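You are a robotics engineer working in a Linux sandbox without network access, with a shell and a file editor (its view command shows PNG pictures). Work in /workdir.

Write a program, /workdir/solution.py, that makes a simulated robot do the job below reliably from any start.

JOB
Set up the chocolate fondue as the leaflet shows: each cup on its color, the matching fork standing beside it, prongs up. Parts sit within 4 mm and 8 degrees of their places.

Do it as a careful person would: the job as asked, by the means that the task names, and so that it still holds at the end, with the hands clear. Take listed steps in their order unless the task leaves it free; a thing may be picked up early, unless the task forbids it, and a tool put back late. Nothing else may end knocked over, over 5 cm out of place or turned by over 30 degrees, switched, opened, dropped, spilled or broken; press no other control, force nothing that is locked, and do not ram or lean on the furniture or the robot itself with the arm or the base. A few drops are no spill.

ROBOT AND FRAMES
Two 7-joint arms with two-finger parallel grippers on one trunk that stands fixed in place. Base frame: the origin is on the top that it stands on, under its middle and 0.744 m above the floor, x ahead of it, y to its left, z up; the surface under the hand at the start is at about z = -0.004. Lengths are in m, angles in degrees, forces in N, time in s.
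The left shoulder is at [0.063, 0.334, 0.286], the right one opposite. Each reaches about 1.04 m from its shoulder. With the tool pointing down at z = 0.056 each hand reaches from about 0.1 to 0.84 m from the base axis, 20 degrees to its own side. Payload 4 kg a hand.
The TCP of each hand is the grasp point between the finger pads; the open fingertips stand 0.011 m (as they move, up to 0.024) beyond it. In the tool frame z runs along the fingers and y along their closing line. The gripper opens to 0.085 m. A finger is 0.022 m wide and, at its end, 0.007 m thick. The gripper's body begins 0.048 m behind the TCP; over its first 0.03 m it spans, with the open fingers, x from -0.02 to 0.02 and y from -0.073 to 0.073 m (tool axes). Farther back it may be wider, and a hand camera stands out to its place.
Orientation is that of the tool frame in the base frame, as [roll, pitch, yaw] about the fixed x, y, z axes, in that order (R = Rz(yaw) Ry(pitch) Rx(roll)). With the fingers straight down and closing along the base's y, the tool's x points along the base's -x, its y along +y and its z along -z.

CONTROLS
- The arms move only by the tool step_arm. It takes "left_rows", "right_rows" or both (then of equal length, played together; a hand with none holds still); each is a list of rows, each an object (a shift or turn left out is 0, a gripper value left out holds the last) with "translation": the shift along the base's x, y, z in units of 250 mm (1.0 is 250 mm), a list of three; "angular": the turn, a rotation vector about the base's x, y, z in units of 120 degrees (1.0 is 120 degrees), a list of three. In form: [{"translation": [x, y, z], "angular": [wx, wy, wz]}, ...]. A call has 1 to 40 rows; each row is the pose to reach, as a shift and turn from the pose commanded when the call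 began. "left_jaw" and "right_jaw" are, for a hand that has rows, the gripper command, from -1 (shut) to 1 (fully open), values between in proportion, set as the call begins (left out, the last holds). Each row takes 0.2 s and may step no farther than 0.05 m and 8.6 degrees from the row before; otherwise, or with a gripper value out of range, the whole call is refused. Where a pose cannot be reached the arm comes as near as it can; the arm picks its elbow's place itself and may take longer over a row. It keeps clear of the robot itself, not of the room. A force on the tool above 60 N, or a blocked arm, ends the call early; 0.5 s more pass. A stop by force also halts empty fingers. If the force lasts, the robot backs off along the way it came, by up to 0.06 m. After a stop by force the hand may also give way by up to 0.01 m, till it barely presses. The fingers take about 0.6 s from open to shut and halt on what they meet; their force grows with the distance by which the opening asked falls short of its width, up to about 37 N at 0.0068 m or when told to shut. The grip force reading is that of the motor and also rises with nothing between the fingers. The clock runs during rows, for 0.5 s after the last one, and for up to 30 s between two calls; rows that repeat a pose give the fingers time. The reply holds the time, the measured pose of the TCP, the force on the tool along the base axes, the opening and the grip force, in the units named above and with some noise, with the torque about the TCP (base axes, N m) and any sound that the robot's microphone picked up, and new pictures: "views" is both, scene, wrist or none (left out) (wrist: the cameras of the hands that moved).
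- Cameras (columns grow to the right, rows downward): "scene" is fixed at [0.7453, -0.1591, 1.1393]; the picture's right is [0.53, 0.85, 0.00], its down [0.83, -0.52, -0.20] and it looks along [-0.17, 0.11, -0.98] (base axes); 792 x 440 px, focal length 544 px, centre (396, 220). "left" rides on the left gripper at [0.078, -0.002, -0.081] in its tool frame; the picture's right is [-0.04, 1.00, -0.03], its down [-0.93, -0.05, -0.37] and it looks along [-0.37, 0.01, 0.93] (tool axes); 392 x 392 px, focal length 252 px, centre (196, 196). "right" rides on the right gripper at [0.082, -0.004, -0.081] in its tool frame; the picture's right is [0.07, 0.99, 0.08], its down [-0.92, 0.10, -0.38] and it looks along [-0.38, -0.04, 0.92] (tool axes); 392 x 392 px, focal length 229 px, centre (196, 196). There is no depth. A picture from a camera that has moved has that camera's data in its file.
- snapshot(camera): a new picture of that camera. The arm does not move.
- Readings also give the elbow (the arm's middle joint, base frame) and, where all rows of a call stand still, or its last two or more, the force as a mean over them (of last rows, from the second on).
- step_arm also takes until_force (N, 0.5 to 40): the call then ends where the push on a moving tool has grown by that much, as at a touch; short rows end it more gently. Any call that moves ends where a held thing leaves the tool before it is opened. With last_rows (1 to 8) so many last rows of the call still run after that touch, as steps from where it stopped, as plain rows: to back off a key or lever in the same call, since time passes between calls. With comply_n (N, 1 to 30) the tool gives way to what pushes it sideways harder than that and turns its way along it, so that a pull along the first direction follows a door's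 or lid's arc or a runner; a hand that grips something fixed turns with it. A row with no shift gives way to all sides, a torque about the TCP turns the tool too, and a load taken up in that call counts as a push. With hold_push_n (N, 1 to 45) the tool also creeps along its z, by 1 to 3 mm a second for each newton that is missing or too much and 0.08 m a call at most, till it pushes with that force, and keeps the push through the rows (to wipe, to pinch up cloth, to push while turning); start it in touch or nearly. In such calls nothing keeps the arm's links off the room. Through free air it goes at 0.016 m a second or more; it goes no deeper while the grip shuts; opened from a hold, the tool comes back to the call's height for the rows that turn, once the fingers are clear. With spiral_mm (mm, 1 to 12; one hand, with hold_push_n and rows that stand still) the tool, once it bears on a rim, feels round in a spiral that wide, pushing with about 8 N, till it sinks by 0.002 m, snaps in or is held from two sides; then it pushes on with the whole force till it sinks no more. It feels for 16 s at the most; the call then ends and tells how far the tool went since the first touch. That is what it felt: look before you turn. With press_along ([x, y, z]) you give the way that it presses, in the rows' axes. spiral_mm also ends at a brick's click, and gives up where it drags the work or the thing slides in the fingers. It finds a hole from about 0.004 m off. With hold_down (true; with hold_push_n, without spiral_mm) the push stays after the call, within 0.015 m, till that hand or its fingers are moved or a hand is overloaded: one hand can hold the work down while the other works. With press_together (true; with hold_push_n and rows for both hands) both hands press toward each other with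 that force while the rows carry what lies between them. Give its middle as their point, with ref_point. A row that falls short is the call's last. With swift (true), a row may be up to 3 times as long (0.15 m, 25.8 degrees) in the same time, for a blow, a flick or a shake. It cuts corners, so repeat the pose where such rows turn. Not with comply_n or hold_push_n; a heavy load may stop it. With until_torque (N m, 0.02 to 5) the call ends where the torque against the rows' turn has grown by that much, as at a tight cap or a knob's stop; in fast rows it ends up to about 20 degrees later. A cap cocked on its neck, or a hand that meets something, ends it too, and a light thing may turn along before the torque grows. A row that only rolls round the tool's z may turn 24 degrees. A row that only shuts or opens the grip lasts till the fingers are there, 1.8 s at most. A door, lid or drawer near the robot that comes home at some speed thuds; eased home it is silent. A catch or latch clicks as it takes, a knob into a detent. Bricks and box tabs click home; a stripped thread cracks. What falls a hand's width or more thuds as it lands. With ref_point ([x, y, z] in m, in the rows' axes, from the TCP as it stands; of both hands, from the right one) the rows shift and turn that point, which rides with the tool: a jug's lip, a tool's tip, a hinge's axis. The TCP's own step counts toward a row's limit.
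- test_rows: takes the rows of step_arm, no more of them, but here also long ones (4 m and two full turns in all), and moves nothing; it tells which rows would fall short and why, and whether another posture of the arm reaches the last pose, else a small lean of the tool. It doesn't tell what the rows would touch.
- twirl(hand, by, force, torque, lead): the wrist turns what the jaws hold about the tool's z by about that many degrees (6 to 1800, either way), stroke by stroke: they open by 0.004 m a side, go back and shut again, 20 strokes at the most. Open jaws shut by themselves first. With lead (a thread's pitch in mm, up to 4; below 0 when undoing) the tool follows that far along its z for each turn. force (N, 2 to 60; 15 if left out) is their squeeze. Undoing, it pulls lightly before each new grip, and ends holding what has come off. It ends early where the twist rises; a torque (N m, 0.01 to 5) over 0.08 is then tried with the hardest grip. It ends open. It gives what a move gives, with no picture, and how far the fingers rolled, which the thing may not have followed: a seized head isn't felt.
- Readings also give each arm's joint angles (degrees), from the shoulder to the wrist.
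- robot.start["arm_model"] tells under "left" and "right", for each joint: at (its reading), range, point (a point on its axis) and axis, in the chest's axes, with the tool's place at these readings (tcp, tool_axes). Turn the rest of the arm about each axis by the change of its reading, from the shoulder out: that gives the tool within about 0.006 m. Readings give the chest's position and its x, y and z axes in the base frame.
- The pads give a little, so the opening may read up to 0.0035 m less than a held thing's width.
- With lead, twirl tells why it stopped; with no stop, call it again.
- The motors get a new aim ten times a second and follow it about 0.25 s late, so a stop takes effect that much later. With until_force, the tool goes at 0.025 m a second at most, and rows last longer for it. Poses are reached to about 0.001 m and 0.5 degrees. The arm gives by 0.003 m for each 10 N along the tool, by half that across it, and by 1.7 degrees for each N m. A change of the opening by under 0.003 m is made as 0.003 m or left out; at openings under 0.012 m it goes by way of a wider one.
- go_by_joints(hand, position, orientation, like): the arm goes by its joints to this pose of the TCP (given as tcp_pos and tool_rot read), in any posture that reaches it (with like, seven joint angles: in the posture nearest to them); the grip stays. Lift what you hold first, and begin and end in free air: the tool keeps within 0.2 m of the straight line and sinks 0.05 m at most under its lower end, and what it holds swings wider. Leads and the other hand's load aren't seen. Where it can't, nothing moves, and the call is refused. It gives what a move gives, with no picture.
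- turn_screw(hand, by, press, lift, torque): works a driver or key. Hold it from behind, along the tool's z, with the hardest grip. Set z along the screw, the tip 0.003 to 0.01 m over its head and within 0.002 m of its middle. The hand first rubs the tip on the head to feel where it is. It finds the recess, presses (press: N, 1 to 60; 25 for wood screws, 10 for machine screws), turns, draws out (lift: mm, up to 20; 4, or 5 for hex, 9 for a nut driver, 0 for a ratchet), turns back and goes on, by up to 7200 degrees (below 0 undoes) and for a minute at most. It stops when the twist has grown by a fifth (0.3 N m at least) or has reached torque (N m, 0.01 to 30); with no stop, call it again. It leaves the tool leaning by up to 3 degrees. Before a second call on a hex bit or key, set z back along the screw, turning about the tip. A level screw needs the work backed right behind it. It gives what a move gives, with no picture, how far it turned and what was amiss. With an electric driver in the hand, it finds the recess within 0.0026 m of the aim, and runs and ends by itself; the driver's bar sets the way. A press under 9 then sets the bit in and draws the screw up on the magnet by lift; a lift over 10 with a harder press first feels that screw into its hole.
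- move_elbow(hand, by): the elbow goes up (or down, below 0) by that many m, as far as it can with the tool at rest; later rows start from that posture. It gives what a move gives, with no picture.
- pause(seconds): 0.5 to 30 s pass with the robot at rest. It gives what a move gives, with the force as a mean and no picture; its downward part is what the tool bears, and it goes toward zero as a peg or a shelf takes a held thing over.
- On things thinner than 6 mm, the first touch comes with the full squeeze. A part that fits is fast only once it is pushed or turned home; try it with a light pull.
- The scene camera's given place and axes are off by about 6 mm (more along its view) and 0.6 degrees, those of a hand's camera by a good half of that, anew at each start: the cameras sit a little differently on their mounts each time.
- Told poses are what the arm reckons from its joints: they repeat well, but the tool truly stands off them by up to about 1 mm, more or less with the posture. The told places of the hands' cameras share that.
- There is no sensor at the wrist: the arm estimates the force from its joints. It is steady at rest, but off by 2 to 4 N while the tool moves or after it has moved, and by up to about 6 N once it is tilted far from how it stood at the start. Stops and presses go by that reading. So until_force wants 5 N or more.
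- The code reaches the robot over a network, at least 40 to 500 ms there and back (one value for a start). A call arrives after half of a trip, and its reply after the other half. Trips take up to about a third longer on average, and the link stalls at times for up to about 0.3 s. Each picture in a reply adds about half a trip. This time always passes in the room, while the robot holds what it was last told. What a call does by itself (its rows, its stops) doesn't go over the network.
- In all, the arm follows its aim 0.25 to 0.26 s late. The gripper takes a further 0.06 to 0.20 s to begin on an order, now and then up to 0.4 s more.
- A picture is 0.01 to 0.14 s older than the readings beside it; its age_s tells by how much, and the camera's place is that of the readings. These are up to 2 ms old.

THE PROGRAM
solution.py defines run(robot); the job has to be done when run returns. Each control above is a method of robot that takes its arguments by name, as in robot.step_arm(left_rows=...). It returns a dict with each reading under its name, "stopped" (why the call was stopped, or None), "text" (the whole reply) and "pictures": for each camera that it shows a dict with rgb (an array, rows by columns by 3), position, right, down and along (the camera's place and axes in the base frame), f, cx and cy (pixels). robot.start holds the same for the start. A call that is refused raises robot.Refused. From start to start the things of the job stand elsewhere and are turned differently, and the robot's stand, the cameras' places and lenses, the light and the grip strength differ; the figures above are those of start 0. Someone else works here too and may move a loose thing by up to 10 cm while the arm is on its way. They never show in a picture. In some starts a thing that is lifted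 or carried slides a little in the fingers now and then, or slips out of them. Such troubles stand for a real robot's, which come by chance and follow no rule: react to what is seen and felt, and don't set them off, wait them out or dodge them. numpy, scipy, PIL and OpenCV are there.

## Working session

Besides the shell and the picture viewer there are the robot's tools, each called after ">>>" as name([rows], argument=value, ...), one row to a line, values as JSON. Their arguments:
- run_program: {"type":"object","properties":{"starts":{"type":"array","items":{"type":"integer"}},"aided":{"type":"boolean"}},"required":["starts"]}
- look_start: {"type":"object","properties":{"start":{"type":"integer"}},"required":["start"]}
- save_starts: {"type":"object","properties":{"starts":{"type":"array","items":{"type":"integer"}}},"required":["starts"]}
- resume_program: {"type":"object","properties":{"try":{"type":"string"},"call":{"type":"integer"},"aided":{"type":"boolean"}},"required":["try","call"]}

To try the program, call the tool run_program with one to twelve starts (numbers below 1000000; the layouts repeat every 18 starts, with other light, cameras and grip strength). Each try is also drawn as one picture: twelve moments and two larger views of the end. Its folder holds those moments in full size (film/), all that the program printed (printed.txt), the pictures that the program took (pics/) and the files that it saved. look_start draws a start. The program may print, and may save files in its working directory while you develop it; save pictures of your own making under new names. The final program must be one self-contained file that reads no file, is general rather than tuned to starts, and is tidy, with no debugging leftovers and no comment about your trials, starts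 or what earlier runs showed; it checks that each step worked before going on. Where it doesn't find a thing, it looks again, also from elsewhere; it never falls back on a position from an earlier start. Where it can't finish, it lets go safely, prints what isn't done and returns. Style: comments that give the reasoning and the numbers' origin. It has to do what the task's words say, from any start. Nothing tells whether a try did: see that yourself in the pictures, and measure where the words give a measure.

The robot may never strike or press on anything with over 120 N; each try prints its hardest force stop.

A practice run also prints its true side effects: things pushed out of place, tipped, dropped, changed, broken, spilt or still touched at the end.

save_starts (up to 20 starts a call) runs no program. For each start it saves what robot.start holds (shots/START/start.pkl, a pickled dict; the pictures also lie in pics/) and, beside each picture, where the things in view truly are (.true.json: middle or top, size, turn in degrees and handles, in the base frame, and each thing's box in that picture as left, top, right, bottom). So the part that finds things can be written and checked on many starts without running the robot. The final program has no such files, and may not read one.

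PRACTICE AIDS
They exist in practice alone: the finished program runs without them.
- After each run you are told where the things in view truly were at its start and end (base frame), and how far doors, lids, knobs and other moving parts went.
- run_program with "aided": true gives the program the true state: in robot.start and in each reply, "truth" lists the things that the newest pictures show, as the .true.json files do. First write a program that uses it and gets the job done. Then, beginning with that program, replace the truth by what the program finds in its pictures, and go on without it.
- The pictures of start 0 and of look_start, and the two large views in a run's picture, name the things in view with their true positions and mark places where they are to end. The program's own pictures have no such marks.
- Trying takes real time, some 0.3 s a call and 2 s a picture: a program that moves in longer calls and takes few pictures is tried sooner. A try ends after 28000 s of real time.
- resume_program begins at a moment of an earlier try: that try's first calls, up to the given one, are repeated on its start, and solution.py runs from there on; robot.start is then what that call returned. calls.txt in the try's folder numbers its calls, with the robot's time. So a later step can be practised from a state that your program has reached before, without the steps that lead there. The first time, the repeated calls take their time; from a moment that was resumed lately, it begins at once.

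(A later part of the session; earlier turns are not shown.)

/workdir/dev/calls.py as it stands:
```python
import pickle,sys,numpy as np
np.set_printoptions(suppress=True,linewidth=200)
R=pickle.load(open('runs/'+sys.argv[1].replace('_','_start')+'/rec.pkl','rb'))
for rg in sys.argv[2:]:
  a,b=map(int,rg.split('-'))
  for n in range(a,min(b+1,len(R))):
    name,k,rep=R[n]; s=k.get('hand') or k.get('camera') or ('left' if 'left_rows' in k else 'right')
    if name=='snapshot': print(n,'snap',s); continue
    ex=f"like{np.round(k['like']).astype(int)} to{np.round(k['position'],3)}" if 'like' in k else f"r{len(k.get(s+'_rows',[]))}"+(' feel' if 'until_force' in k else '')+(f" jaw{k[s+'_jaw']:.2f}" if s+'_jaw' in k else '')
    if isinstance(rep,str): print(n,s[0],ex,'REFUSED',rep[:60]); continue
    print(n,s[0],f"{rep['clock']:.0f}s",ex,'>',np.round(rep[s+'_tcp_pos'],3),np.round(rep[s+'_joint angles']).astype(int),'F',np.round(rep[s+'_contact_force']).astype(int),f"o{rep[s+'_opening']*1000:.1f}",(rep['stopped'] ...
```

```bash
cd /workdir && python3 dev/calls.py 023_77 322-350 | cut -c1-210; grep -nE "PRINT|TAKE|SET_DOWN|SEARCHED|HEARD|STOPPED" runs/023_start77/log.txt | cut -c1-130 | tail -40; echo; grep -nE "PRINT|TAKE|SET_DOWN|SEARCHED|HEARD|STOPPED" runs/023_start81/log.txt | cut -c1-130 | tail -50
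```

```text
322 snap right
323 l 699s r1 jaw-0.35 > [0.37  0.54  0.336] [-31   9   4  92   0  80  35] F [1 1 0] o27.6 
324 r 702s like[ 4 20 -2 82  5 79 52] to[ 0.501 -0.309  0.307] > [ 0.502 -0.31   0.307] [ 4 20 -2 82  5 79 52] F [1 2 1] o85.2 
325 r 704s like[-34   9   0  91   0  80  34] to[ 0.369 -0.54   0.335] > [ 0.369 -0.54   0.336] [-33   9   2  92   0  80  35] F [2 2 0] o85.2 
326 l 707s like[-17  24   2  87   0  69  -6] to[0.5   0.481 0.247] > [0.5   0.481 0.247] [-17  24   2  87   0  69  -6] F [-1  2  0] o27.6 
327 l 710s like[ -4  39   0  83   0  58 -46] to[0.592 0.363 0.135] > [0.592 0.364 0.135] [ -3  39   1  82  -1  58 -45] F [-2  2 -1] o27.6 
328 snap left
329 l 711s r1 > [0.593 0.364 0.11 ] [ -3  41   1  84  -1  55 -45] F [2 1 0] o27.6 
330 l 715s r18 feel > [0.593 0.364 0.075] [ -3  44   1  86  -1  50 -45] F [0 0 1] o27.6 
331 l 716s r1 jaw-1.00 > [0.593 0.364 0.075] [ -3  44   2  86  -1  50 -45] F [1 0 1] o11.6 
332 l 717s r3 > [0.593 0.364 0.106] [ -3  42   2  84  -1  54 -45] F [ 0  1 -2] o11.6 
333 l 719s like[ -3  34   2  78  -1  67 -45] to[0.591 0.364 0.201] > [0.591 0.364 0.202] [ -3  35   2  78  -1  67 -45] F [ 1  2 -1] o11.6 
334 l 721s like[ 23  34   1  79  -1  67 -22] to[0.547 0.122 0.201] > [0.547 0.122 0.201] [ 23  34   1  79  -1  67 -21] F [ 0  3 -1] o11.6 
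335 l 722s like[48 34  0 79  0 67  0] to[ 0.413 -0.062  0.201] > [ 0.412 -0.063  0.202] [48 34  0 79  0 67  0] F [1 3 0] o11.6 
336 l 724s like[48 39  0 83  0 58  0] to[ 0.414 -0.064  0.139] > [ 0.418 -0.068  0.157] [48 37  0 83  0 59  0] F [ 1  0 29] o11.6 
337 l 725s like[48 34  0 79  0 66  0] to[ 0.417 -0.067  0.207] > [ 0.416 -0.067  0.207] [48 34  0 79  0 65  0] F [-1  0 -2] o11.6 
338 l 727s like[ 21  32   0  83   0  65 -22] to[0.537 0.141 0.207] > [0.537 0.141 0.207] [ 21  31   0  83   0  64 -22] F [ 0  1 -1] o11.6 
339 l 729s like[ -5  29   0  86   0  64 -44] to[0.55  0.371 0.207] > [0.549 0.371 0.207] [ -4  29   1  87  -1  64 -44] F [ 2  0 -1] o11.6 
340 l 730s like[ -5  35   0  92   0  54 -45] to[0.552 0.371 0.135] > [0.552 0.371 0.135] [ -4  35   1  92  -1  54 -44] F [1 1 2] o11.6 
341 snap left
342 l 731s r1 > [0.555 0.375 0.095] [ -2  37   3  96   1  44 -46] F [0 0 0] o11.6 
343 l 734s r14 feel > [0.555 0.375 0.086] [ -2  38   3  96   1  43 -46] F [0 2 1] o11.6 
344 l 734s r1 jaw-0.35 > [0.555 0.375 0.086] [ -2  38   3  96   1  43 -46] F [0 2 1] o27.6 
345 l 736s r3 > [0.553 0.373 0.146] [ -2  33   3  93   1  52 -45] F [ 1  2 -1] o27.6 
346 l 737s r1 jaw1.00 > [0.553 0.373 0.146] [ -2  33   3  93   1  52 -46] F [ 0  2 -1] o84.8 
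347 l 739s like[ -5   3   0 117  12  53 -62] to[0.386 0.41  0.245] > [0.386 0.41  0.245] [ -4   3   2 117  12  54 -61] F [ 4 -1 -1] o84.8 
348 snap left
349 l 741s like[ -4  24   0  88  11  60 -54] to[0.561 0.414 0.245] > [0.561 0.414 0.244] [ -3  24   2  88  10  60 -54] F [1 1 2] o84.8 
350 snap left
229: 310   642 SEARCHED post [ 0.414 -0.064  0.059] err[ 0.3  0.1 16.9] tilt 0/0 yaw -0/166
256: 322   697 TAKE post left [0.592 0.363 0.039] tilt 0
262: 336   724 SET_DOWN [ 0.552  0.371 -0.003]
268: 345   736 PRINT post: the arm fell short
307: 383   810 SEARCHED post [0.6   0.405 0.039] err[-0.6  0.7  0.9] tilt 0/0 yaw 80/28
310: 394   861 SEARCHED post [0.572 0.267 0.003] err[ 0.2 -0.3  1.2] tilt 90/90 yaw -67/117
313: 438  1031 SEARCHED post [ 0.414 -0.064  0.059] err[ 0.3 -0.8 16.9] tilt 0/0 yaw -0/166
340: 450  1062 TAKE post left [0.6   0.405 0.039] tilt 0
346: 463  1086 SET_DOWN [ 0.552  0.371 -0.003]
352: 474  1102 PRINT post: the arm fell short
390: 515  1189 SEARCHED post [0.559 0.412 0.039] err[0.3 0.5 0.9] tilt 0/0 yaw 80/-143
393: 526  1240 SEARCHED post [0.572 0.267 0.003] err[ 0.1 -0.1  1.1] tilt 90/90 yaw -63/117
396: 571  1406 SEARCHED post [ 0.414 -0.064  0.059] err[ 0.1 -0.6 16.9] tilt 0/0 yaw -0/166
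399: 614  1558 SEARCHED post [0.535 0.328 0.012] err[-0.2 -0.2  1.6] tilt 106/105 yaw 64/-179
426: 626  1609 TAKE post left [0.559 0.412 0.039] tilt 0
432: 639  1633 SET_DOWN [ 0.552  0.371 -0.003]
438: 648  1645 PRINT post: the arm fell short
476: 686  1726 SEARCHED post [0.572 0.267 0.003] err[ 0.1 -0.1  1.1] tilt 90/90 yaw -63/117
479: 731  1884 SEARCHED post [0.535 0.327 0.011] err[0.1 0.4 1.5] tilt 106/105 yaw 67/-180
482: 777  2043 SEARCHED post [ 0.414 -0.064  0.059] err[ 0.2 -0.6 16.9] tilt 0/0 yaw 0/166
484: 821  2207 SEARCHED post None 
511: 833  2262 TAKE post left [0.572 0.267 0.003] tilt 20
517: 848  2294 SET_DOWN [ 0.552  0.371 -0.003]
523: 857  2308 PRINT post: the arm fell short
561: 909  2421 SEARCHED post [0.564 0.339 0.016] err[-0.5 -0.1  2.7] tilt 114/111 yaw 92/-10
564: 931  2496 SEARCHED post [0.528 0.315 0.003] err[-0.1  0.3  1.2] tilt 90/90 yaw -15/159
566: 976  2662 SEARCHED post [0.576 0.39  0.018] err[-0.2  0.  -0.1] tilt 90/90 yaw 124/88
569:1022  2820 SEARCHED post [ 0.414 -0.064  0.059] err[ 0.1  0.2 16.9] tilt 0/0 yaw 0/166
596:1034  2875 TAKE post left [0.564 0.339 0.016] tilt 44
602:1049  2909 STOPPED go_by_joints stopped (left hand): the held thing left the tool; the commanded pose is now the measured one
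603:1051  2912 PRINT post: stopped (left hand): the held thing left the tool; the commanded pose is now the measured one
641:1104  3034 SEARCHED post [0.528 0.315 0.004] err[-0.2  0.5  2.2] tilt 92/90 yaw 126/159
644:1149  3188 SEARCHED post [ 0.414 -0.064  0.059] err[ 0.3 -0.6 16.9] tilt 1/0 yaw 0/166
646:1193  3320 SEARCHED post None 
648:1237  3452 SEARCHED post None 
675:1249  3504 TAKE post left [0.528 0.315 0.004] tilt 2
681:1259  3530 SET_DOWN [0.513 0.276 0.006]
687:1272  3552 TAKE post left [0.528 0.316 0.004] tilt 30
690:1275  3556 PRINT post: it is no longer where it was
691:1278  3562 PRINT Not done: post, post, post, post, rest, pot, blue fork, orange fork, purple fork, green fork, yellow fork, re

54:  71   128 TAKE red cup left [0.6   0.431 0.015] tilt 0
70:  89   186 TAKE orange cup right [ 0.665 -0.27   0.015] tilt 0
86: 109   222 TAKE yellow cup left [0.595 0.521 0.015] tilt 0
101: 127   251 TAKE green cup right [ 0.685 -0.335  0.015] tilt 12
106: 137   270 PRINT green cup: the fingers did not close on it
157: 177   357 SEARCHED green cup [ 0.669 -0.274  0.015] err[-0.3 -0.9 -0.8] tilt 0/0 yaw -1/-117
172: 188   379 TAKE green cup right [ 0.669 -0.274  0.015] tilt 12
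199: 224   432 TAKE blue cup left [0.616 0.359 0.015] tilt 0
216: 242   459 TAKE purple cup right [ 0.682 -0.194  0.015] tilt 0
232: 258   484 TAKE holder left [0.538 0.351 0.006] tilt 0
247: 276   513 TAKE tea light left [0.528 0.411 0.005] tilt 0
262: 293   542 TAKE post left [0.479 0.495 0.039] tilt 0
277: 309   567 TAKE post left [0.529 0.464 0.039] tilt 0
283: 319   585 PRINT DROP post [0.476 0.012 0.14 ]
285: 323   590 PRINT post: dropped
324: 363   674 SEARCHED post [0.467 0.444 0.039] err[ 0.1 -0.3  0.1] tilt 0/0 yaw -0/-173
326: 385   757 SEARCHED post [0.466 0.013 0.054] err[-0.8  0.   2.1] tilt 13/14 yaw -179/27
356: 396   787 TAKE post left [0.467 0.444 0.039] tilt 0
412: 519   928 SET_DOWN [ 0.529  0.464 -0.003]
418: 528   942 PRINT post: it does not go in
456: 566  1018 SEARCHED post [0.519 0.505 0.039] err[-0.5 -0.3  0.1] tilt 0/0 yaw 13/163
459: 577  1069 SEARCHED post [0.607 0.388 0.003] err[-1.2  0.   0.4] tilt 90/90 yaw -19/-28
462: 621  1208 SEARCHED post [0.469 0.013 0.059] err[-0.6 -0.6 16. ] tilt 1/0 yaw 0/27
492: 632  1245 TAKE post left [0.519 0.505 0.039] tilt 0
498: 644  1267 SET_DOWN [ 0.529  0.464 -0.003]
504: 655  1285 PRINT post: the arm fell short
542: 694  1375 SEARCHED post [0.607 0.388 0.004] err[-1.1 -0.2  0.9] tilt 91/90 yaw 53/-28
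544: 705  1427 SEARCHED post [0.491 0.468 0.019] err[ 0.2 -0.  -0.3] tilt 90/90 yaw 108/85
547: 749  1573 SEARCHED post [0.335 0.497 0.004] err[-155.6   29.1  -14.7] tilt 89/90 yaw 129/85
577: 760  1621 TAKE post right [0.607 0.388 0.004] tilt 35
584: 774  1652 SET_DOWN [ 0.529  0.464 -0.003]
590: 787  1678 PRINT post: the arm fell short
630: 841  1814 SEARCHED post [0.491 0.468 0.019] err[ 0.3 -0.7 -0.5] tilt 90/90 yaw -110/86
660: 852  1862 TAKE post left [0.491 0.468 0.019] tilt 28
666: 869  1900 SET_DOWN [ 0.529  0.464 -0.003]
672: 880  1918 PRINT post: the arm fell short
712: 921  1995 SEARCHED post [0.528 0.464 0.039] err[-0.5  0.3  0.1] tilt 0/0 yaw 13/-97
744: 943  2039 TAKE post left [0.528 0.464 0.039] tilt 0
814:1082  2207 SET_DOWN [ 0.529  0.464 -0.003]
820:1094  2227 PRINT post: it does not go in
858:1146  2366 SEARCHED post [0.504 0.49  0.018] err[-0.2  0.1 -0.8] tilt 89/90 yaw 92/-135
861:1157  2418 SEARCHED post [0.624 0.469 0.003] err[-0.2 -0.2  0.4] tilt 90/90 yaw 165/175
864:1201  2566 SEARCHED post [0.467 0.013 0.059] err[-0.4 -0.1 16. ] tilt 0/0 yaw 1/30
896:1223  2618 TAKE post left [0.504 0.49  0.018] tilt 33
902:1239  2654 SET_DOWN [ 0.529  0.464 -0.003]
908:1250  2670 PRINT post: the arm fell short
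909:1253  2676 PRINT Not done: post, post, post, rest, pot, blue fork, orange fork, green fork, purple fork, red fork, yellow fork
```

```bash
cd /workdir && cat dev/p9_scene.py dev/pa_plan.py
```

```text
# ---------------------------------------------------------------- what stands where

class Part(Thing):
    """A thing with a seat on the board, into which it sinks by so much and with so much play (mm)."""

    def __init__(self, kind, seat, sink, play):
        super().__init__(kind, None)
        # A fork's prongs spread along its own y, and on the leaflet along the board.
        self.seat = Pose(np.multiply(seat, kind.size), turn(Z, 90 * (self.sort == "fork")))
        self.sink, self.play = sink * kind.size, play * MM
        # Tilt and height at the start: on a tray 4 mm thick, and the rest on 8 mm strips too.
        self.as_delivered = {"fork": (90, 4), "rest": (0, 12)}.get(self.sort, (0, 4))
        self.seated = self.aligned = False
        self.origin = None  # where it was first picked up
        self.failed = []  # tool poses at which taking it went wrong


class Scene:
    """Keeps the poses of all things on the table, as the two hand cameras find them."""

    AREA = np.array([(0.15, -0.68), (0.85, 0.68)])  # all that the hands can reach
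    SURE = 0.33  # a true fit has about half of its outline on edges or more

    def __init__(self, arms):
        self.arms, self.kinds = arms, catalogue(0.965 * MM)
        self.table = Thing(self.kinds["table"], Pose())
        self.board, self.parts, self.trays, self.blocks, self.strips = None, [], [], [], []
        self.pillars = [Thing(self.kinds["pillar"], Pose(arm.chain.shoulder * (1, 1, 0))) for arm in arms]
        # Until the leaflet is found, keep off one anywhere between the arms.
        self.leaflets = [Thing(self.kinds["leaflet"], Pose((0.36, y, 0))) for y in (-0.1, 0.1)]

    def things(self, without=None):
        things = [self.table, self.board, *self.pillars, *self.leaflets, *self.trays, *self.blocks,
                  *self.strips, *self.parts]
        return [thing for thing in things if thing and thing.pose and thing is not without]

    def travel(self, arm, goal, things=None, drop=0.0):
        """Only one arm is out at a time, so they can't meet."""
        things = things or self.things()
        for other in self.arms:
            if other is not arm and norm(other.pose.p - other.home.p) > 0.02:
                other.travel(other.home, things)
        arm.travel(goal, things, drop)

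    # ---- looking

    def look_at(self, arm, point, distance, spin=0, tilt=-12):
        """Take a picture from as near to this standpoint as the arm comes. Returns one view or none.

        Spin 0 has the camera on the far side. The part of its picture that the fingers leave free
        looks 12 degrees inward, so tilt -12 looks straight down."""
        # Things may not be where they are thought to be, so keep over the tallest of them.
        tops = [part.pose(part.kind.skin)[:, 2].max() for part in self.parts if part.pose]
        things = self.things() + [Thing(self.table.kind, Pose(max(tops, default=0.09) * Z))]
        changes = np.array(list(itertools.product(
            range(-60, 61, 20), range(-24, 25, 8), (-0.06, -0.03, 0, 0.05, 0.1, 0.15))))
        R = np.array([tool_rotation(arm.bearing(point) + 180 + spin + s, tilt + t) for s, t, _ in changes])
        sight = arm.camera + np.outer(distance + changes[:, 2], turn(Y, -12) @ Z)
        p = point - np.einsum("nij,nj->ni", R, sight)
        q, cost = arm.chain.easiest(p, R)
        cost += np.abs(changes) @ (1 / 30, 1 / 12, 1 / 0.05)
        cost[arm.clearance(q, p, R, things, arm.opening, arm.load).min(1) < 0.02] = np.inf
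        best = cost.argmin()
        if np.isinf(cost[best]):
            return []
        self.travel(arm, Pose(p[best], R[best]), things)
        return [arm.picture()]

    def look_around(self, point, distance=0.28, arm=None):
        """Pictures of one place from three sides."""
        arm = arm or min(self.arms, key=lambda arm: norm(arm.chain.shoulder - point))
        if arm.load is None:
            arm.set_opening(arm.FULL_OPENING)
        return [view for spin, tilt in ((-80, 8), (0, -20), (80, 8))
                for view in self.look_at(arm, point, distance, spin, tilt)]

    def look_over_half(self, arm, spin=0):
        """Overlapping pictures of the half of the table on this arm's side."""
        side = np.sign(arm.chain.shoulder[1])
        arm.set_opening(arm.FULL_OPENING)
        stations = (0.42, 0.46), (0.6, 0.46), (0.6, 0.26), (0.42, 0.26), (0.44, 0.07), (0.62, 0.07)
        return [view for x, y in stations
                for view in self.look_at(arm, np.array([x, side * y, 0]), 0.34, spin)]

    # ---- finding

    def survey(self, spin):
        """Find the board, calibrate the cameras on it, and then find everything else."""
        size, views = self.kinds["board"].size, []
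        for arm in self.arms:
            views += self.look_over_half(arm, spin)
            board, colours, merit = locate_board(views, self.AREA, dict.fromkeys(COLOURS, 0.012), size)
            if merit < 0.3:
                raise Trouble("the board is not to be seen")
            # Turns and tilts tell the camera's errors from the board's pose.
            for turned, tilt in ((-110, -12), (-70, 15), (0, -35), (70, 15), (110, -12)):
                views += self.look_at(arm, board.p, 0.27, turned, tilt)
            views += self.look_at(arm, np.array([0.34, 0, 0.03]), 0.38, -arm.bearing(board.p), 15)
        board, size, share = calibrate(self.arms, views, board.shifted(0.018 * Z), size)
        if share < 0.6:
            raise Trouble("the board's holes are not to be seen")

        kinds = self.kinds = catalogue(size)
        self.board, self.table.pose = Thing(kinds["board"], board), Pose((board.p[2] - 24 * size) * Z)
        self.parts = (  # in the leaflet's order
            [Part(kinds[f"{c} cup"], well - 6 * Z, 6, 2) for c, well in zip(colours, WELLS)]
            + [Part(kinds["holder"], -6 * Z, 6, 1), Part(kinds["tea light"], 3 * Z, 8, 1.3)]
            + [Part(kinds["post"], hole - 16 * Z, 16, 1.2) for hole in POST_HOLES]
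            + [Part(kinds["rest"], 58 * Z, 10, 1.8), Part(kinds["pot"], 58 * Z, 8, 2)]
            + [Part(kinds[f"{c} fork"], hole - 18 * Z, 18, 1.2) for c, hole in zip(colours, FORK_HOLES)])
        self.find_leaflet(views)
        self.take_stock(views)

    def find_leaflet(self, views):
        """It stands between the arms and faces away from them, give or take 45 degrees."""
        kind, attitude = self.kinds["leaflet"], Pose(self.table.pose.p, turn(Z, -45))
        for _, pose in find(kind, attitude, views, [(0.2, -0.2), (0.4, 0.2)], [self.table], 8)[:1]:
            near = best_views(views, pose(kind.middle))
            pose, share = fit(kind.features, pose, near, (2, 40, 0, 0, 0, 0.5), pose)
            if share > 0.45:
                self.leaflets = [Thing(kind, pose)]

    def take_stock(self, views, doubted=None):
        """Find the parts that are not yet seated, the two trays and the block that holds the posts."""
        loose, block = [part for part in self.parts if not part.seated], self.kinds["block"]
        for part in loose:
            part.pose = None
        right, left = [(0.3, -0.6), (0.7, -0.15)], [(0.3, 0.15), (0.7, 0.6)]
        found = find(block, self.attitude(block, 0, 4), views, left, [self.table], 3)
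        self.blocks = [Thing(block, pose) for share, pose in found[:1] if share > 0.45]
        self.trays, self.strips = [], []
        # The small plain parts come last, when the places of the others are ruled out.
        plain = [part for part in loose if part.sort in ("holder", "light", "post")]
        for parts in ([part for part in loose if part not in plain], plain):
            self.find_parts(parts, views)
        for area in (right, left):
            share, found = find_tray(views, area, self.table, [part for part in self.parts if part.pose])
            self.trays += [found] * (share > self.SURE)
        for part in loose:
            if part.pose:
                self.set_on_floor(part, views, 7 * MM)
        # A part that has been overlooked may be in the hand's way, long before its turn comes.
        for part in sorted(loose, key=lambda part: part is not doubted):
            if part is doubted or part.pose is None:
                self.search(part, views)
            if part.sort == "rest" and part.pose:
                self.find_strips(part, best_views(views, part.centre))

    def find_strips(self, rest, views):
        """The rest comes on two strips, 30 mm to either side of its middle, that show in its hole."""
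        kind = self.kinds["strip"]
        strips = [Thing(kind, rest.pose @ Pose(R=turn(Z, spin)) @ Pose((30 * Y - 8 * Z) * kind.size))
                  for spin in (0, 180, 90, 270)]
        warmth = [sum(sample(view.rgb, view.project(strip.pose(kind.height * Z))) @ (1, 0, -1) for view in views)
                  for strip in strips]  # red less blue: wood has more of it than steel
        self.strips = strips[:2] if sum(warmth[:2]) > sum(warmth[2:]) else strips[2:]

    def sightings(self, part, views):
        """Where such a part may stand or lie as it was delivered, as (share that fits, pose)."""
        kind, attitude = part.kind, self.attitude(part.kind, *part.as_delivered)
        found = find(kind, attitude, views, self.AREA, self.things(), 8 if part.sort == "post" else 4)
        if part.sort == "post":  # the block hides its foot, and has its holes 21 mm from the middle
            for block, x, y in itertools.product(self.blocks, (-21, 21), (-21, 21)):
                post = Thing(kind, block.pose @ Pose(np.array([x, y, 0]) * kind.size))
                found.append(self.refit(post, best_views(views, post.centre), (1.5, 1.5, 2, 0, 0, 0))[::-1])
        return found

    def find_parts(self, parts, views):
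        """Give each part a place of its own, so that all of them together fit the pictures best."""
        found = [(kind, share, pose) for kind, part in {part.kind: part for part in parts}.items()
                 for share, pose in self.sightings(part, views) if share > self.SURE]
        centres = np.array([pose(kind.middle) for kind, _, pose in found])
        merit, poses = np.zeros((len(parts), len(found))), {}
        for (kind, share, pose), centre in zip(found, centres):
            place = np.argmax(norm(centres - centre) < 0.011)
            for k, part in enumerate(parts):
                if part.kind is kind and share > merit[k, place]:
                    merit[k, place], poses[k, place] = share, pose
        for k, place in zip(*linear_sum_assignment(-merit)):
            parts[k].pose = poses.get((k, place))

    def floor(self, point):
        """The height of the board, tray or table under this point."""
        for thing, level in [(self.board, 24)] + [(tray, 4) for tray in self.trays]:
            if np.all(np.abs(thing.pose.inverse()(point)[:2]) < thing.kind.solids[0].half[:2] + 0.012):
                return self.table.pose.p[2] + level * self.board.kind.size
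        return self.table.pose.p[2]

    def set_on_floor(self, part, views, doubt):
        """The floor's height is better known than a fitted one. The rest starts on strips 8 mm high."""
        over = part.pose(part.kind.solids[0].points)[:, 2].min() - self.floor(part.centre)
        if part.sort == "rest" and over > 4 * MM:
            over -= 8 * part.kind.size
        if abs(over) < doubt:
            part.pose = part.pose.shifted(-over * Z)
            part.pose = self.refit(part, views, (3, 3, 0, 0, 0, 2))[0]

    def attitude(self, kind, tilt, level):
        """Tilted so, with its middle over the base's origin and its lowest point level mm over the table."""
        R = turn(Y, tilt)
        lowest = np.min(kind.solids[0].points @ R[2])
        return Pose((-R[0] @ kind.middle, 0, self.table.pose.p[2] + level * kind.size - lowest), R)

    def search(self, part, views):
        """Find a part that may have fallen: first roughly in these pictures, then from close by."""
        if part.pose:
            part.pose, share = self.refit(part, self.look_around(part.centre, 0.24), (2, 2, 0, 0, 0, 2))
            if share > 0.52:
                return
        kind, part.pose = part.kind, None
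        others = [thing for thing in self.things() if thing not in self.blocks]
        alike = [other for other in self.parts if other.pose and other.kind.look == kind.look]
        alike += self.pillars + self.leaflets * (len(self.leaflets) == 1)

        def borne(pose, slack):
            """Whether it would neither float nor stick in something."""
            return abs(gaps(self.things(without=part), pose(kind.skin)).min()) < slack

        def sweep(views, area, tilts, levels, count):
            views = [view.without(alike) for view in views]
            found = [one for tilt, level in itertools.product(tilts, levels)
                     for one in find(kind, self.attitude(kind, tilt, level), views, area, others, count)]
            return [pose for _, pose in sorted(found, key=merit_of, reverse=True) if borne(pose, 0.02)]

        # It may lie on the table or a tray, on the board, on the cups or in the pot.
        places = [pose(kind.middle) for pose in sweep(views, self.AREA, (0, 90), (2, 24, 54, 88), 3)]
        places = [p for k, p in enumerate(places) if all(norm(p - q) > 0.04 for q in places[:k])]
        best = 0.45, None, None
        for place in places[:4]:
            close = self.look_around(place, 0.24)
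            levels = [level for level in range(2, 130, 11) if level * MM < place[2] + 0.04]
            tilts = range(0, 181 if part.sort == "post" else 91, 15)
            for part.pose in sweep(close, place[:2] + [[-0.04], [0.04]], tilts, levels[-6:], 1)[:12]:
                for spread in ((3, 3, 5, 6, 6, 3), (1, 1, 1, 1.5, 1.5, 1)):
                    part.pose, share = self.refit(part, close, spread)
                # A shadow beside another thing can look like a part that is half hidden by it.
                share = (share + fit(kind.features, part.pose, close, np.zeros(6), part.pose)[1]) / 2
                if share > best[0] and borne(part.pose, 0.014):
                    best = share, part.pose, close
            if best[0] > 0.65:
                break
        _, part.pose, close = best
        if part.pose:
            self.set_on_floor(part, close, 3 * MM)

    def look_again(self, doubted, spin):
        """Something is not where it was, and it may have shoved other things: find them all anew."""
        views = [view for arm in self.arms for view in self.look_over_half(arm, spin)]
        self.find_board(views)
        self.take_stock(views, doubted)

    def refit(self, part, views, spread, sunk=0.0):
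        """Fit a part near its pose, less its sunk foot and what other parts hide. Returns pose and share."""
        kind, pivot = part.kind, Pose(part.centre)
        others = [other for other in self.parts if other.pose  # but not the one that it lies on or in
                  and norm((other.centre - part.centre)[:2]) > other.kind.radius]
        covers = [view.uncovered(others, part.centre) for view in views]
        for block in self.blocks:
            if upright(part.pose) and gaps([block], part.pose(5 * MM * Z)[None]) < 0:
                sunk = block.kind.height
        features = [(np.maximum(points, (-1, -1, sunk)), look) for points, look in kind.features]
        pose, share = fit(features, part.pose, views, spread, pivot, covers)
        if part.sort == "pot":
            turned, handle_share = fit(kind.pointer, pose, views, (0, 0, 0, 0, 0, 5), pose, covers)
            pose = turned if handle_share > self.SURE else pose
        elif part.sort == "fork":
            pose = fit(features + kind.pointer, pose, views, spread, pivot, covers)[0]
        return pose, share

    def fit_board(self, pose, views, spread, by_outline):
        """Fit the board by its open holes, leaving out what the parts on it and in the hand hide."""
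        seated = [part for part in self.parts if part.seated]
        features = [feature for feature in hole_features(self.board.kind.size)
                    if all(norm(feature[0].mean(0)[:2] - part.seat.p[:2]) > MM for part in seated)]
        hiding = [Thing(part.kind, pose @ part.seat) for part in seated]
        covers = [view.uncovered(hiding + view.load) for view in views]
        return fit(features + self.board.kind.features * by_outline, pose, views, spread, pose, covers)

    def sight_board(self, view):
        """The board's pose as this hand sees it, which takes out the arm's own error; None if it moved."""
        board = self.board.pose
        # With the holes out of sight, its outline at least shows whether it is still there.
        for by_outline in (False, True):
            pose, share = self.fit_board(board, [view], (1, 1, 0.5, 0, 0, 0.2), by_outline)
            if share > self.SURE and norm(pose.p - board.p) < 2 * MM:
                return board if by_outline else pose
        return None

    def find_board(self, views):
        """Find the board anew; what is seated on it has gone along with it."""
        old, size = self.board.pose, self.board.kind.size
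        heights = {cup.kind.look: old.p[2] + (20 if cup.seated else -6) * size for cup in self.parts[:6]}
        found = []
        for pose in (old, locate_board(views, self.AREA, heights, size)[0].shifted(old.p[2] * Z)):
            for spread in ((6, 6, 0, 0, 0, 2), (1, 1, 0, 0, 0, 0.3)):
                pose, share = self.fit_board(pose, best_views(views, pose.p), spread, by_outline=True)
            found.append((share, pose))
        share, pose = max(found, key=merit_of)
        if share < self.SURE:
            raise Trouble("the board is not to be found")
        for thing in [self.board] + [part for part in self.parts if part.seated]:
            thing.pose = pose @ old.inverse() @ thing.pose


# ---------------------------------------------------------------- choosing how to take a part

HOVER = 0.06  # the hand stops this far over a part or seat to look at it
BACK_OFF = 0.045  # after letting go it draws back by the length of its pads and a little more

Grasp = collections.namedtuple("Grasp", "tool width opening cost")  # tool: in the part's frame
Plan = collections.namedtuple("Plan", "cost arm grasp")


def grasps(part):
    """The ways to hold a part, leaving out those that its symmetry repeats."""
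    size = part.kind.size

    def grasp(contact, depth, width, spin, tilt, spare, cost):
        """The fingertips reach depth beyond the contact; they come in with spare more than width."""
        R = tool_rotation(spin, tilt)
        tcp = np.multiply(contact, size) + (depth * size - fingertip(width * size)) * R[:, 2]
        return Grasp(Pose(tcp, R), width * size, width * size + spare * MM, cost + 12 / spare)

    def rod(heights):
        """For a lying rod, a corner of each fingertip comes to 0.7 mm over the floor."""
        return [grasp(height * Z, (5.2 - 11.5 * np.cos(np.radians(tilt))) / np.sin(np.radians(tilt)),
                      11.8, 0, sense * tilt, spare, (90 - tilt) / 40 + abs(height - heights[0]) / 8)
                for height in heights[:3 if part.origin else 1]
                for tilt in (40, 45, 50, 56, 62, 70, 80, 90) for sense in (1, -1) for spare in (14, 8, 4)]

    def from_above(height, depth, width, tilts):
        tilts = tilts if upright(part.pose) else (0, 12, 24, 36, 48, 60)
        return [grasp(height * Z, depth, width, 0, tilt, spare, abs(tilt) / 10)
                for tilt in {*tilts, *np.negative(tilts)} for spare in (16, 7)]

    if part.sort == "cup":
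        options = from_above(35, 16, 51, (0, 12, 24))
    elif part.sort == "holder":  # the fingertips stay over the 6 mm that sink into the board
        options = from_above(12, 4.3, 45.5, (0, 6))
    elif part.sort == "light":
        options = from_above(12, 2.5, 36.5, (0, 6))
    elif part.sort == "post":
        options = from_above(62, 8, 11.8, (0, 10, 20)) if part.pose.axis[2] > 0.7 else rod((52, 60, 40))
    elif part.sort == "rest":  # by one of its sides, with a finger in the big hole, as deep as it goes
        options = [grasp((0, 46.5, 4), depth, 21, spin, tilt, spare, (7 - depth) / 4 + abs(tilt) / 6)
                   for depth in (7, 3.2) for spin in (0, 180) for tilt in (0, -15, 15) for spare in (16, 8)]
    elif part.sort == "pot":  # by its wall, since it would swing down on its handle
        options = [grasp(turn(Z, around) @ (0, 51, 48), 12, 6, around + flip, tilt, 20, abs(tilt) / 6)
                   for around in range(-135, 136, 15) for flip in (0, 180) for tilt in (0, -12, 12)]
    else:
        options = rod((64, 74, 46))
    return sorted(options, key=lambda option: option.cost)


def upright(pose):
    return pose.axis[2] > 0.98


def equivalents(kind, pose):
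    """The turns about its axis after which a thing is the same.

    Of those of a round thing that leans, the two that make its y, the closing line, level."""
    spins = range(0, 360, 360 if kind.name == "pot" else kind.period or 15)
    if len(spins) > 4 and abs(pose.axis[2]) < 0.7:
        spins = heading(pose.R[2]) + np.array([0, 180])
    return [Pose(R=turn(Z, spin)) for spin in spins]


def rate(arm, tools, opening, things):
    """The cost of coming down to each tool pose and leaving it: strain of the arm plus nearness to things."""
    p, R = stacked(tools)
    q, cost = arm.chain.easiest(p + HOVER * Z, R, HOVER)
    ok = np.isfinite(cost) & (R[:, 2, 2] < 0.05)
    cost[~ok] = np.inf
    if ok.any():
        q, p, R = q[ok], p[ok], R[ok]
        stages = (0, 0), (0.012, 0), (0.03, 0), (HOVER, 0), (0.015, BACK_OFF), (HOVER, BACK_OFF)
        gap = np.min([arm.clearance(q, p + lift * Z - back * R[..., 2], R, things, opening)
                      for lift, back in stages], 0)
        gap[:, -1] -= arm.ROOM  # to the other arm
        # The fingers' balls are a little oversize, so a slight overlap is only costly.
        cost[ok] += np.where(gap > -3 * MM, 4 * np.exp(-np.maximum(gap, -0.01) / (4 * MM)), np.inf).sum(1)
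    return cost


def placings(arm, part, grasp, goal, things):
    """The tool poses that bring a part so held to the goal, and their costs."""
    turns = equivalents(part.kind, goal)
    tools = [goal @ turned @ grasp.tool for turned in turns]
    cost = rate(arm, tools, grasp.opening, things)
    if part.sort == "fork":  # its prongs will have to be twisted into line afterwards
        cost += [(wrap(heading(turned.R[:, 0]), 180) / 50) ** 2 for turned in turns]
    return tools, cost


def plan(arms, part, start, goal, things):
    """The best arm and grasp to bring a part from one pose to another, or None."""
    best = Plan(np.inf, None, None)
    for arm, grasp in itertools.product(arms, grasps(part)):
        own_gap = part.kind.distance(grasp.tool(arm.balls[:, :3])) - arm.balls[:, 3]
        if grasp.cost > best.cost or own_gap.min() < 0:
            continue
        holds = [turned @ grasp.tool for turned in equivalents(part.kind, start)]
        tools = [start @ hold for hold in holds]
        cost = grasp.cost + rate(arm, tools, grasp.opening, things)
        for failed in part.failed:
            cost += [4 * (norm(t.p - failed.p) < 0.01 and norm(rotvec(t.R @ failed.R.T)) < 20) for t in tools]
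        if cost.min() < best.cost:
            total = cost.min() + placings(arm, part, grasp, goal, things)[1].min()
            if total < best.cost:
                best = Plan(total, arm, grasp._replace(tool=holds[cost.argmin()]))
    return best if best.arm else None
```

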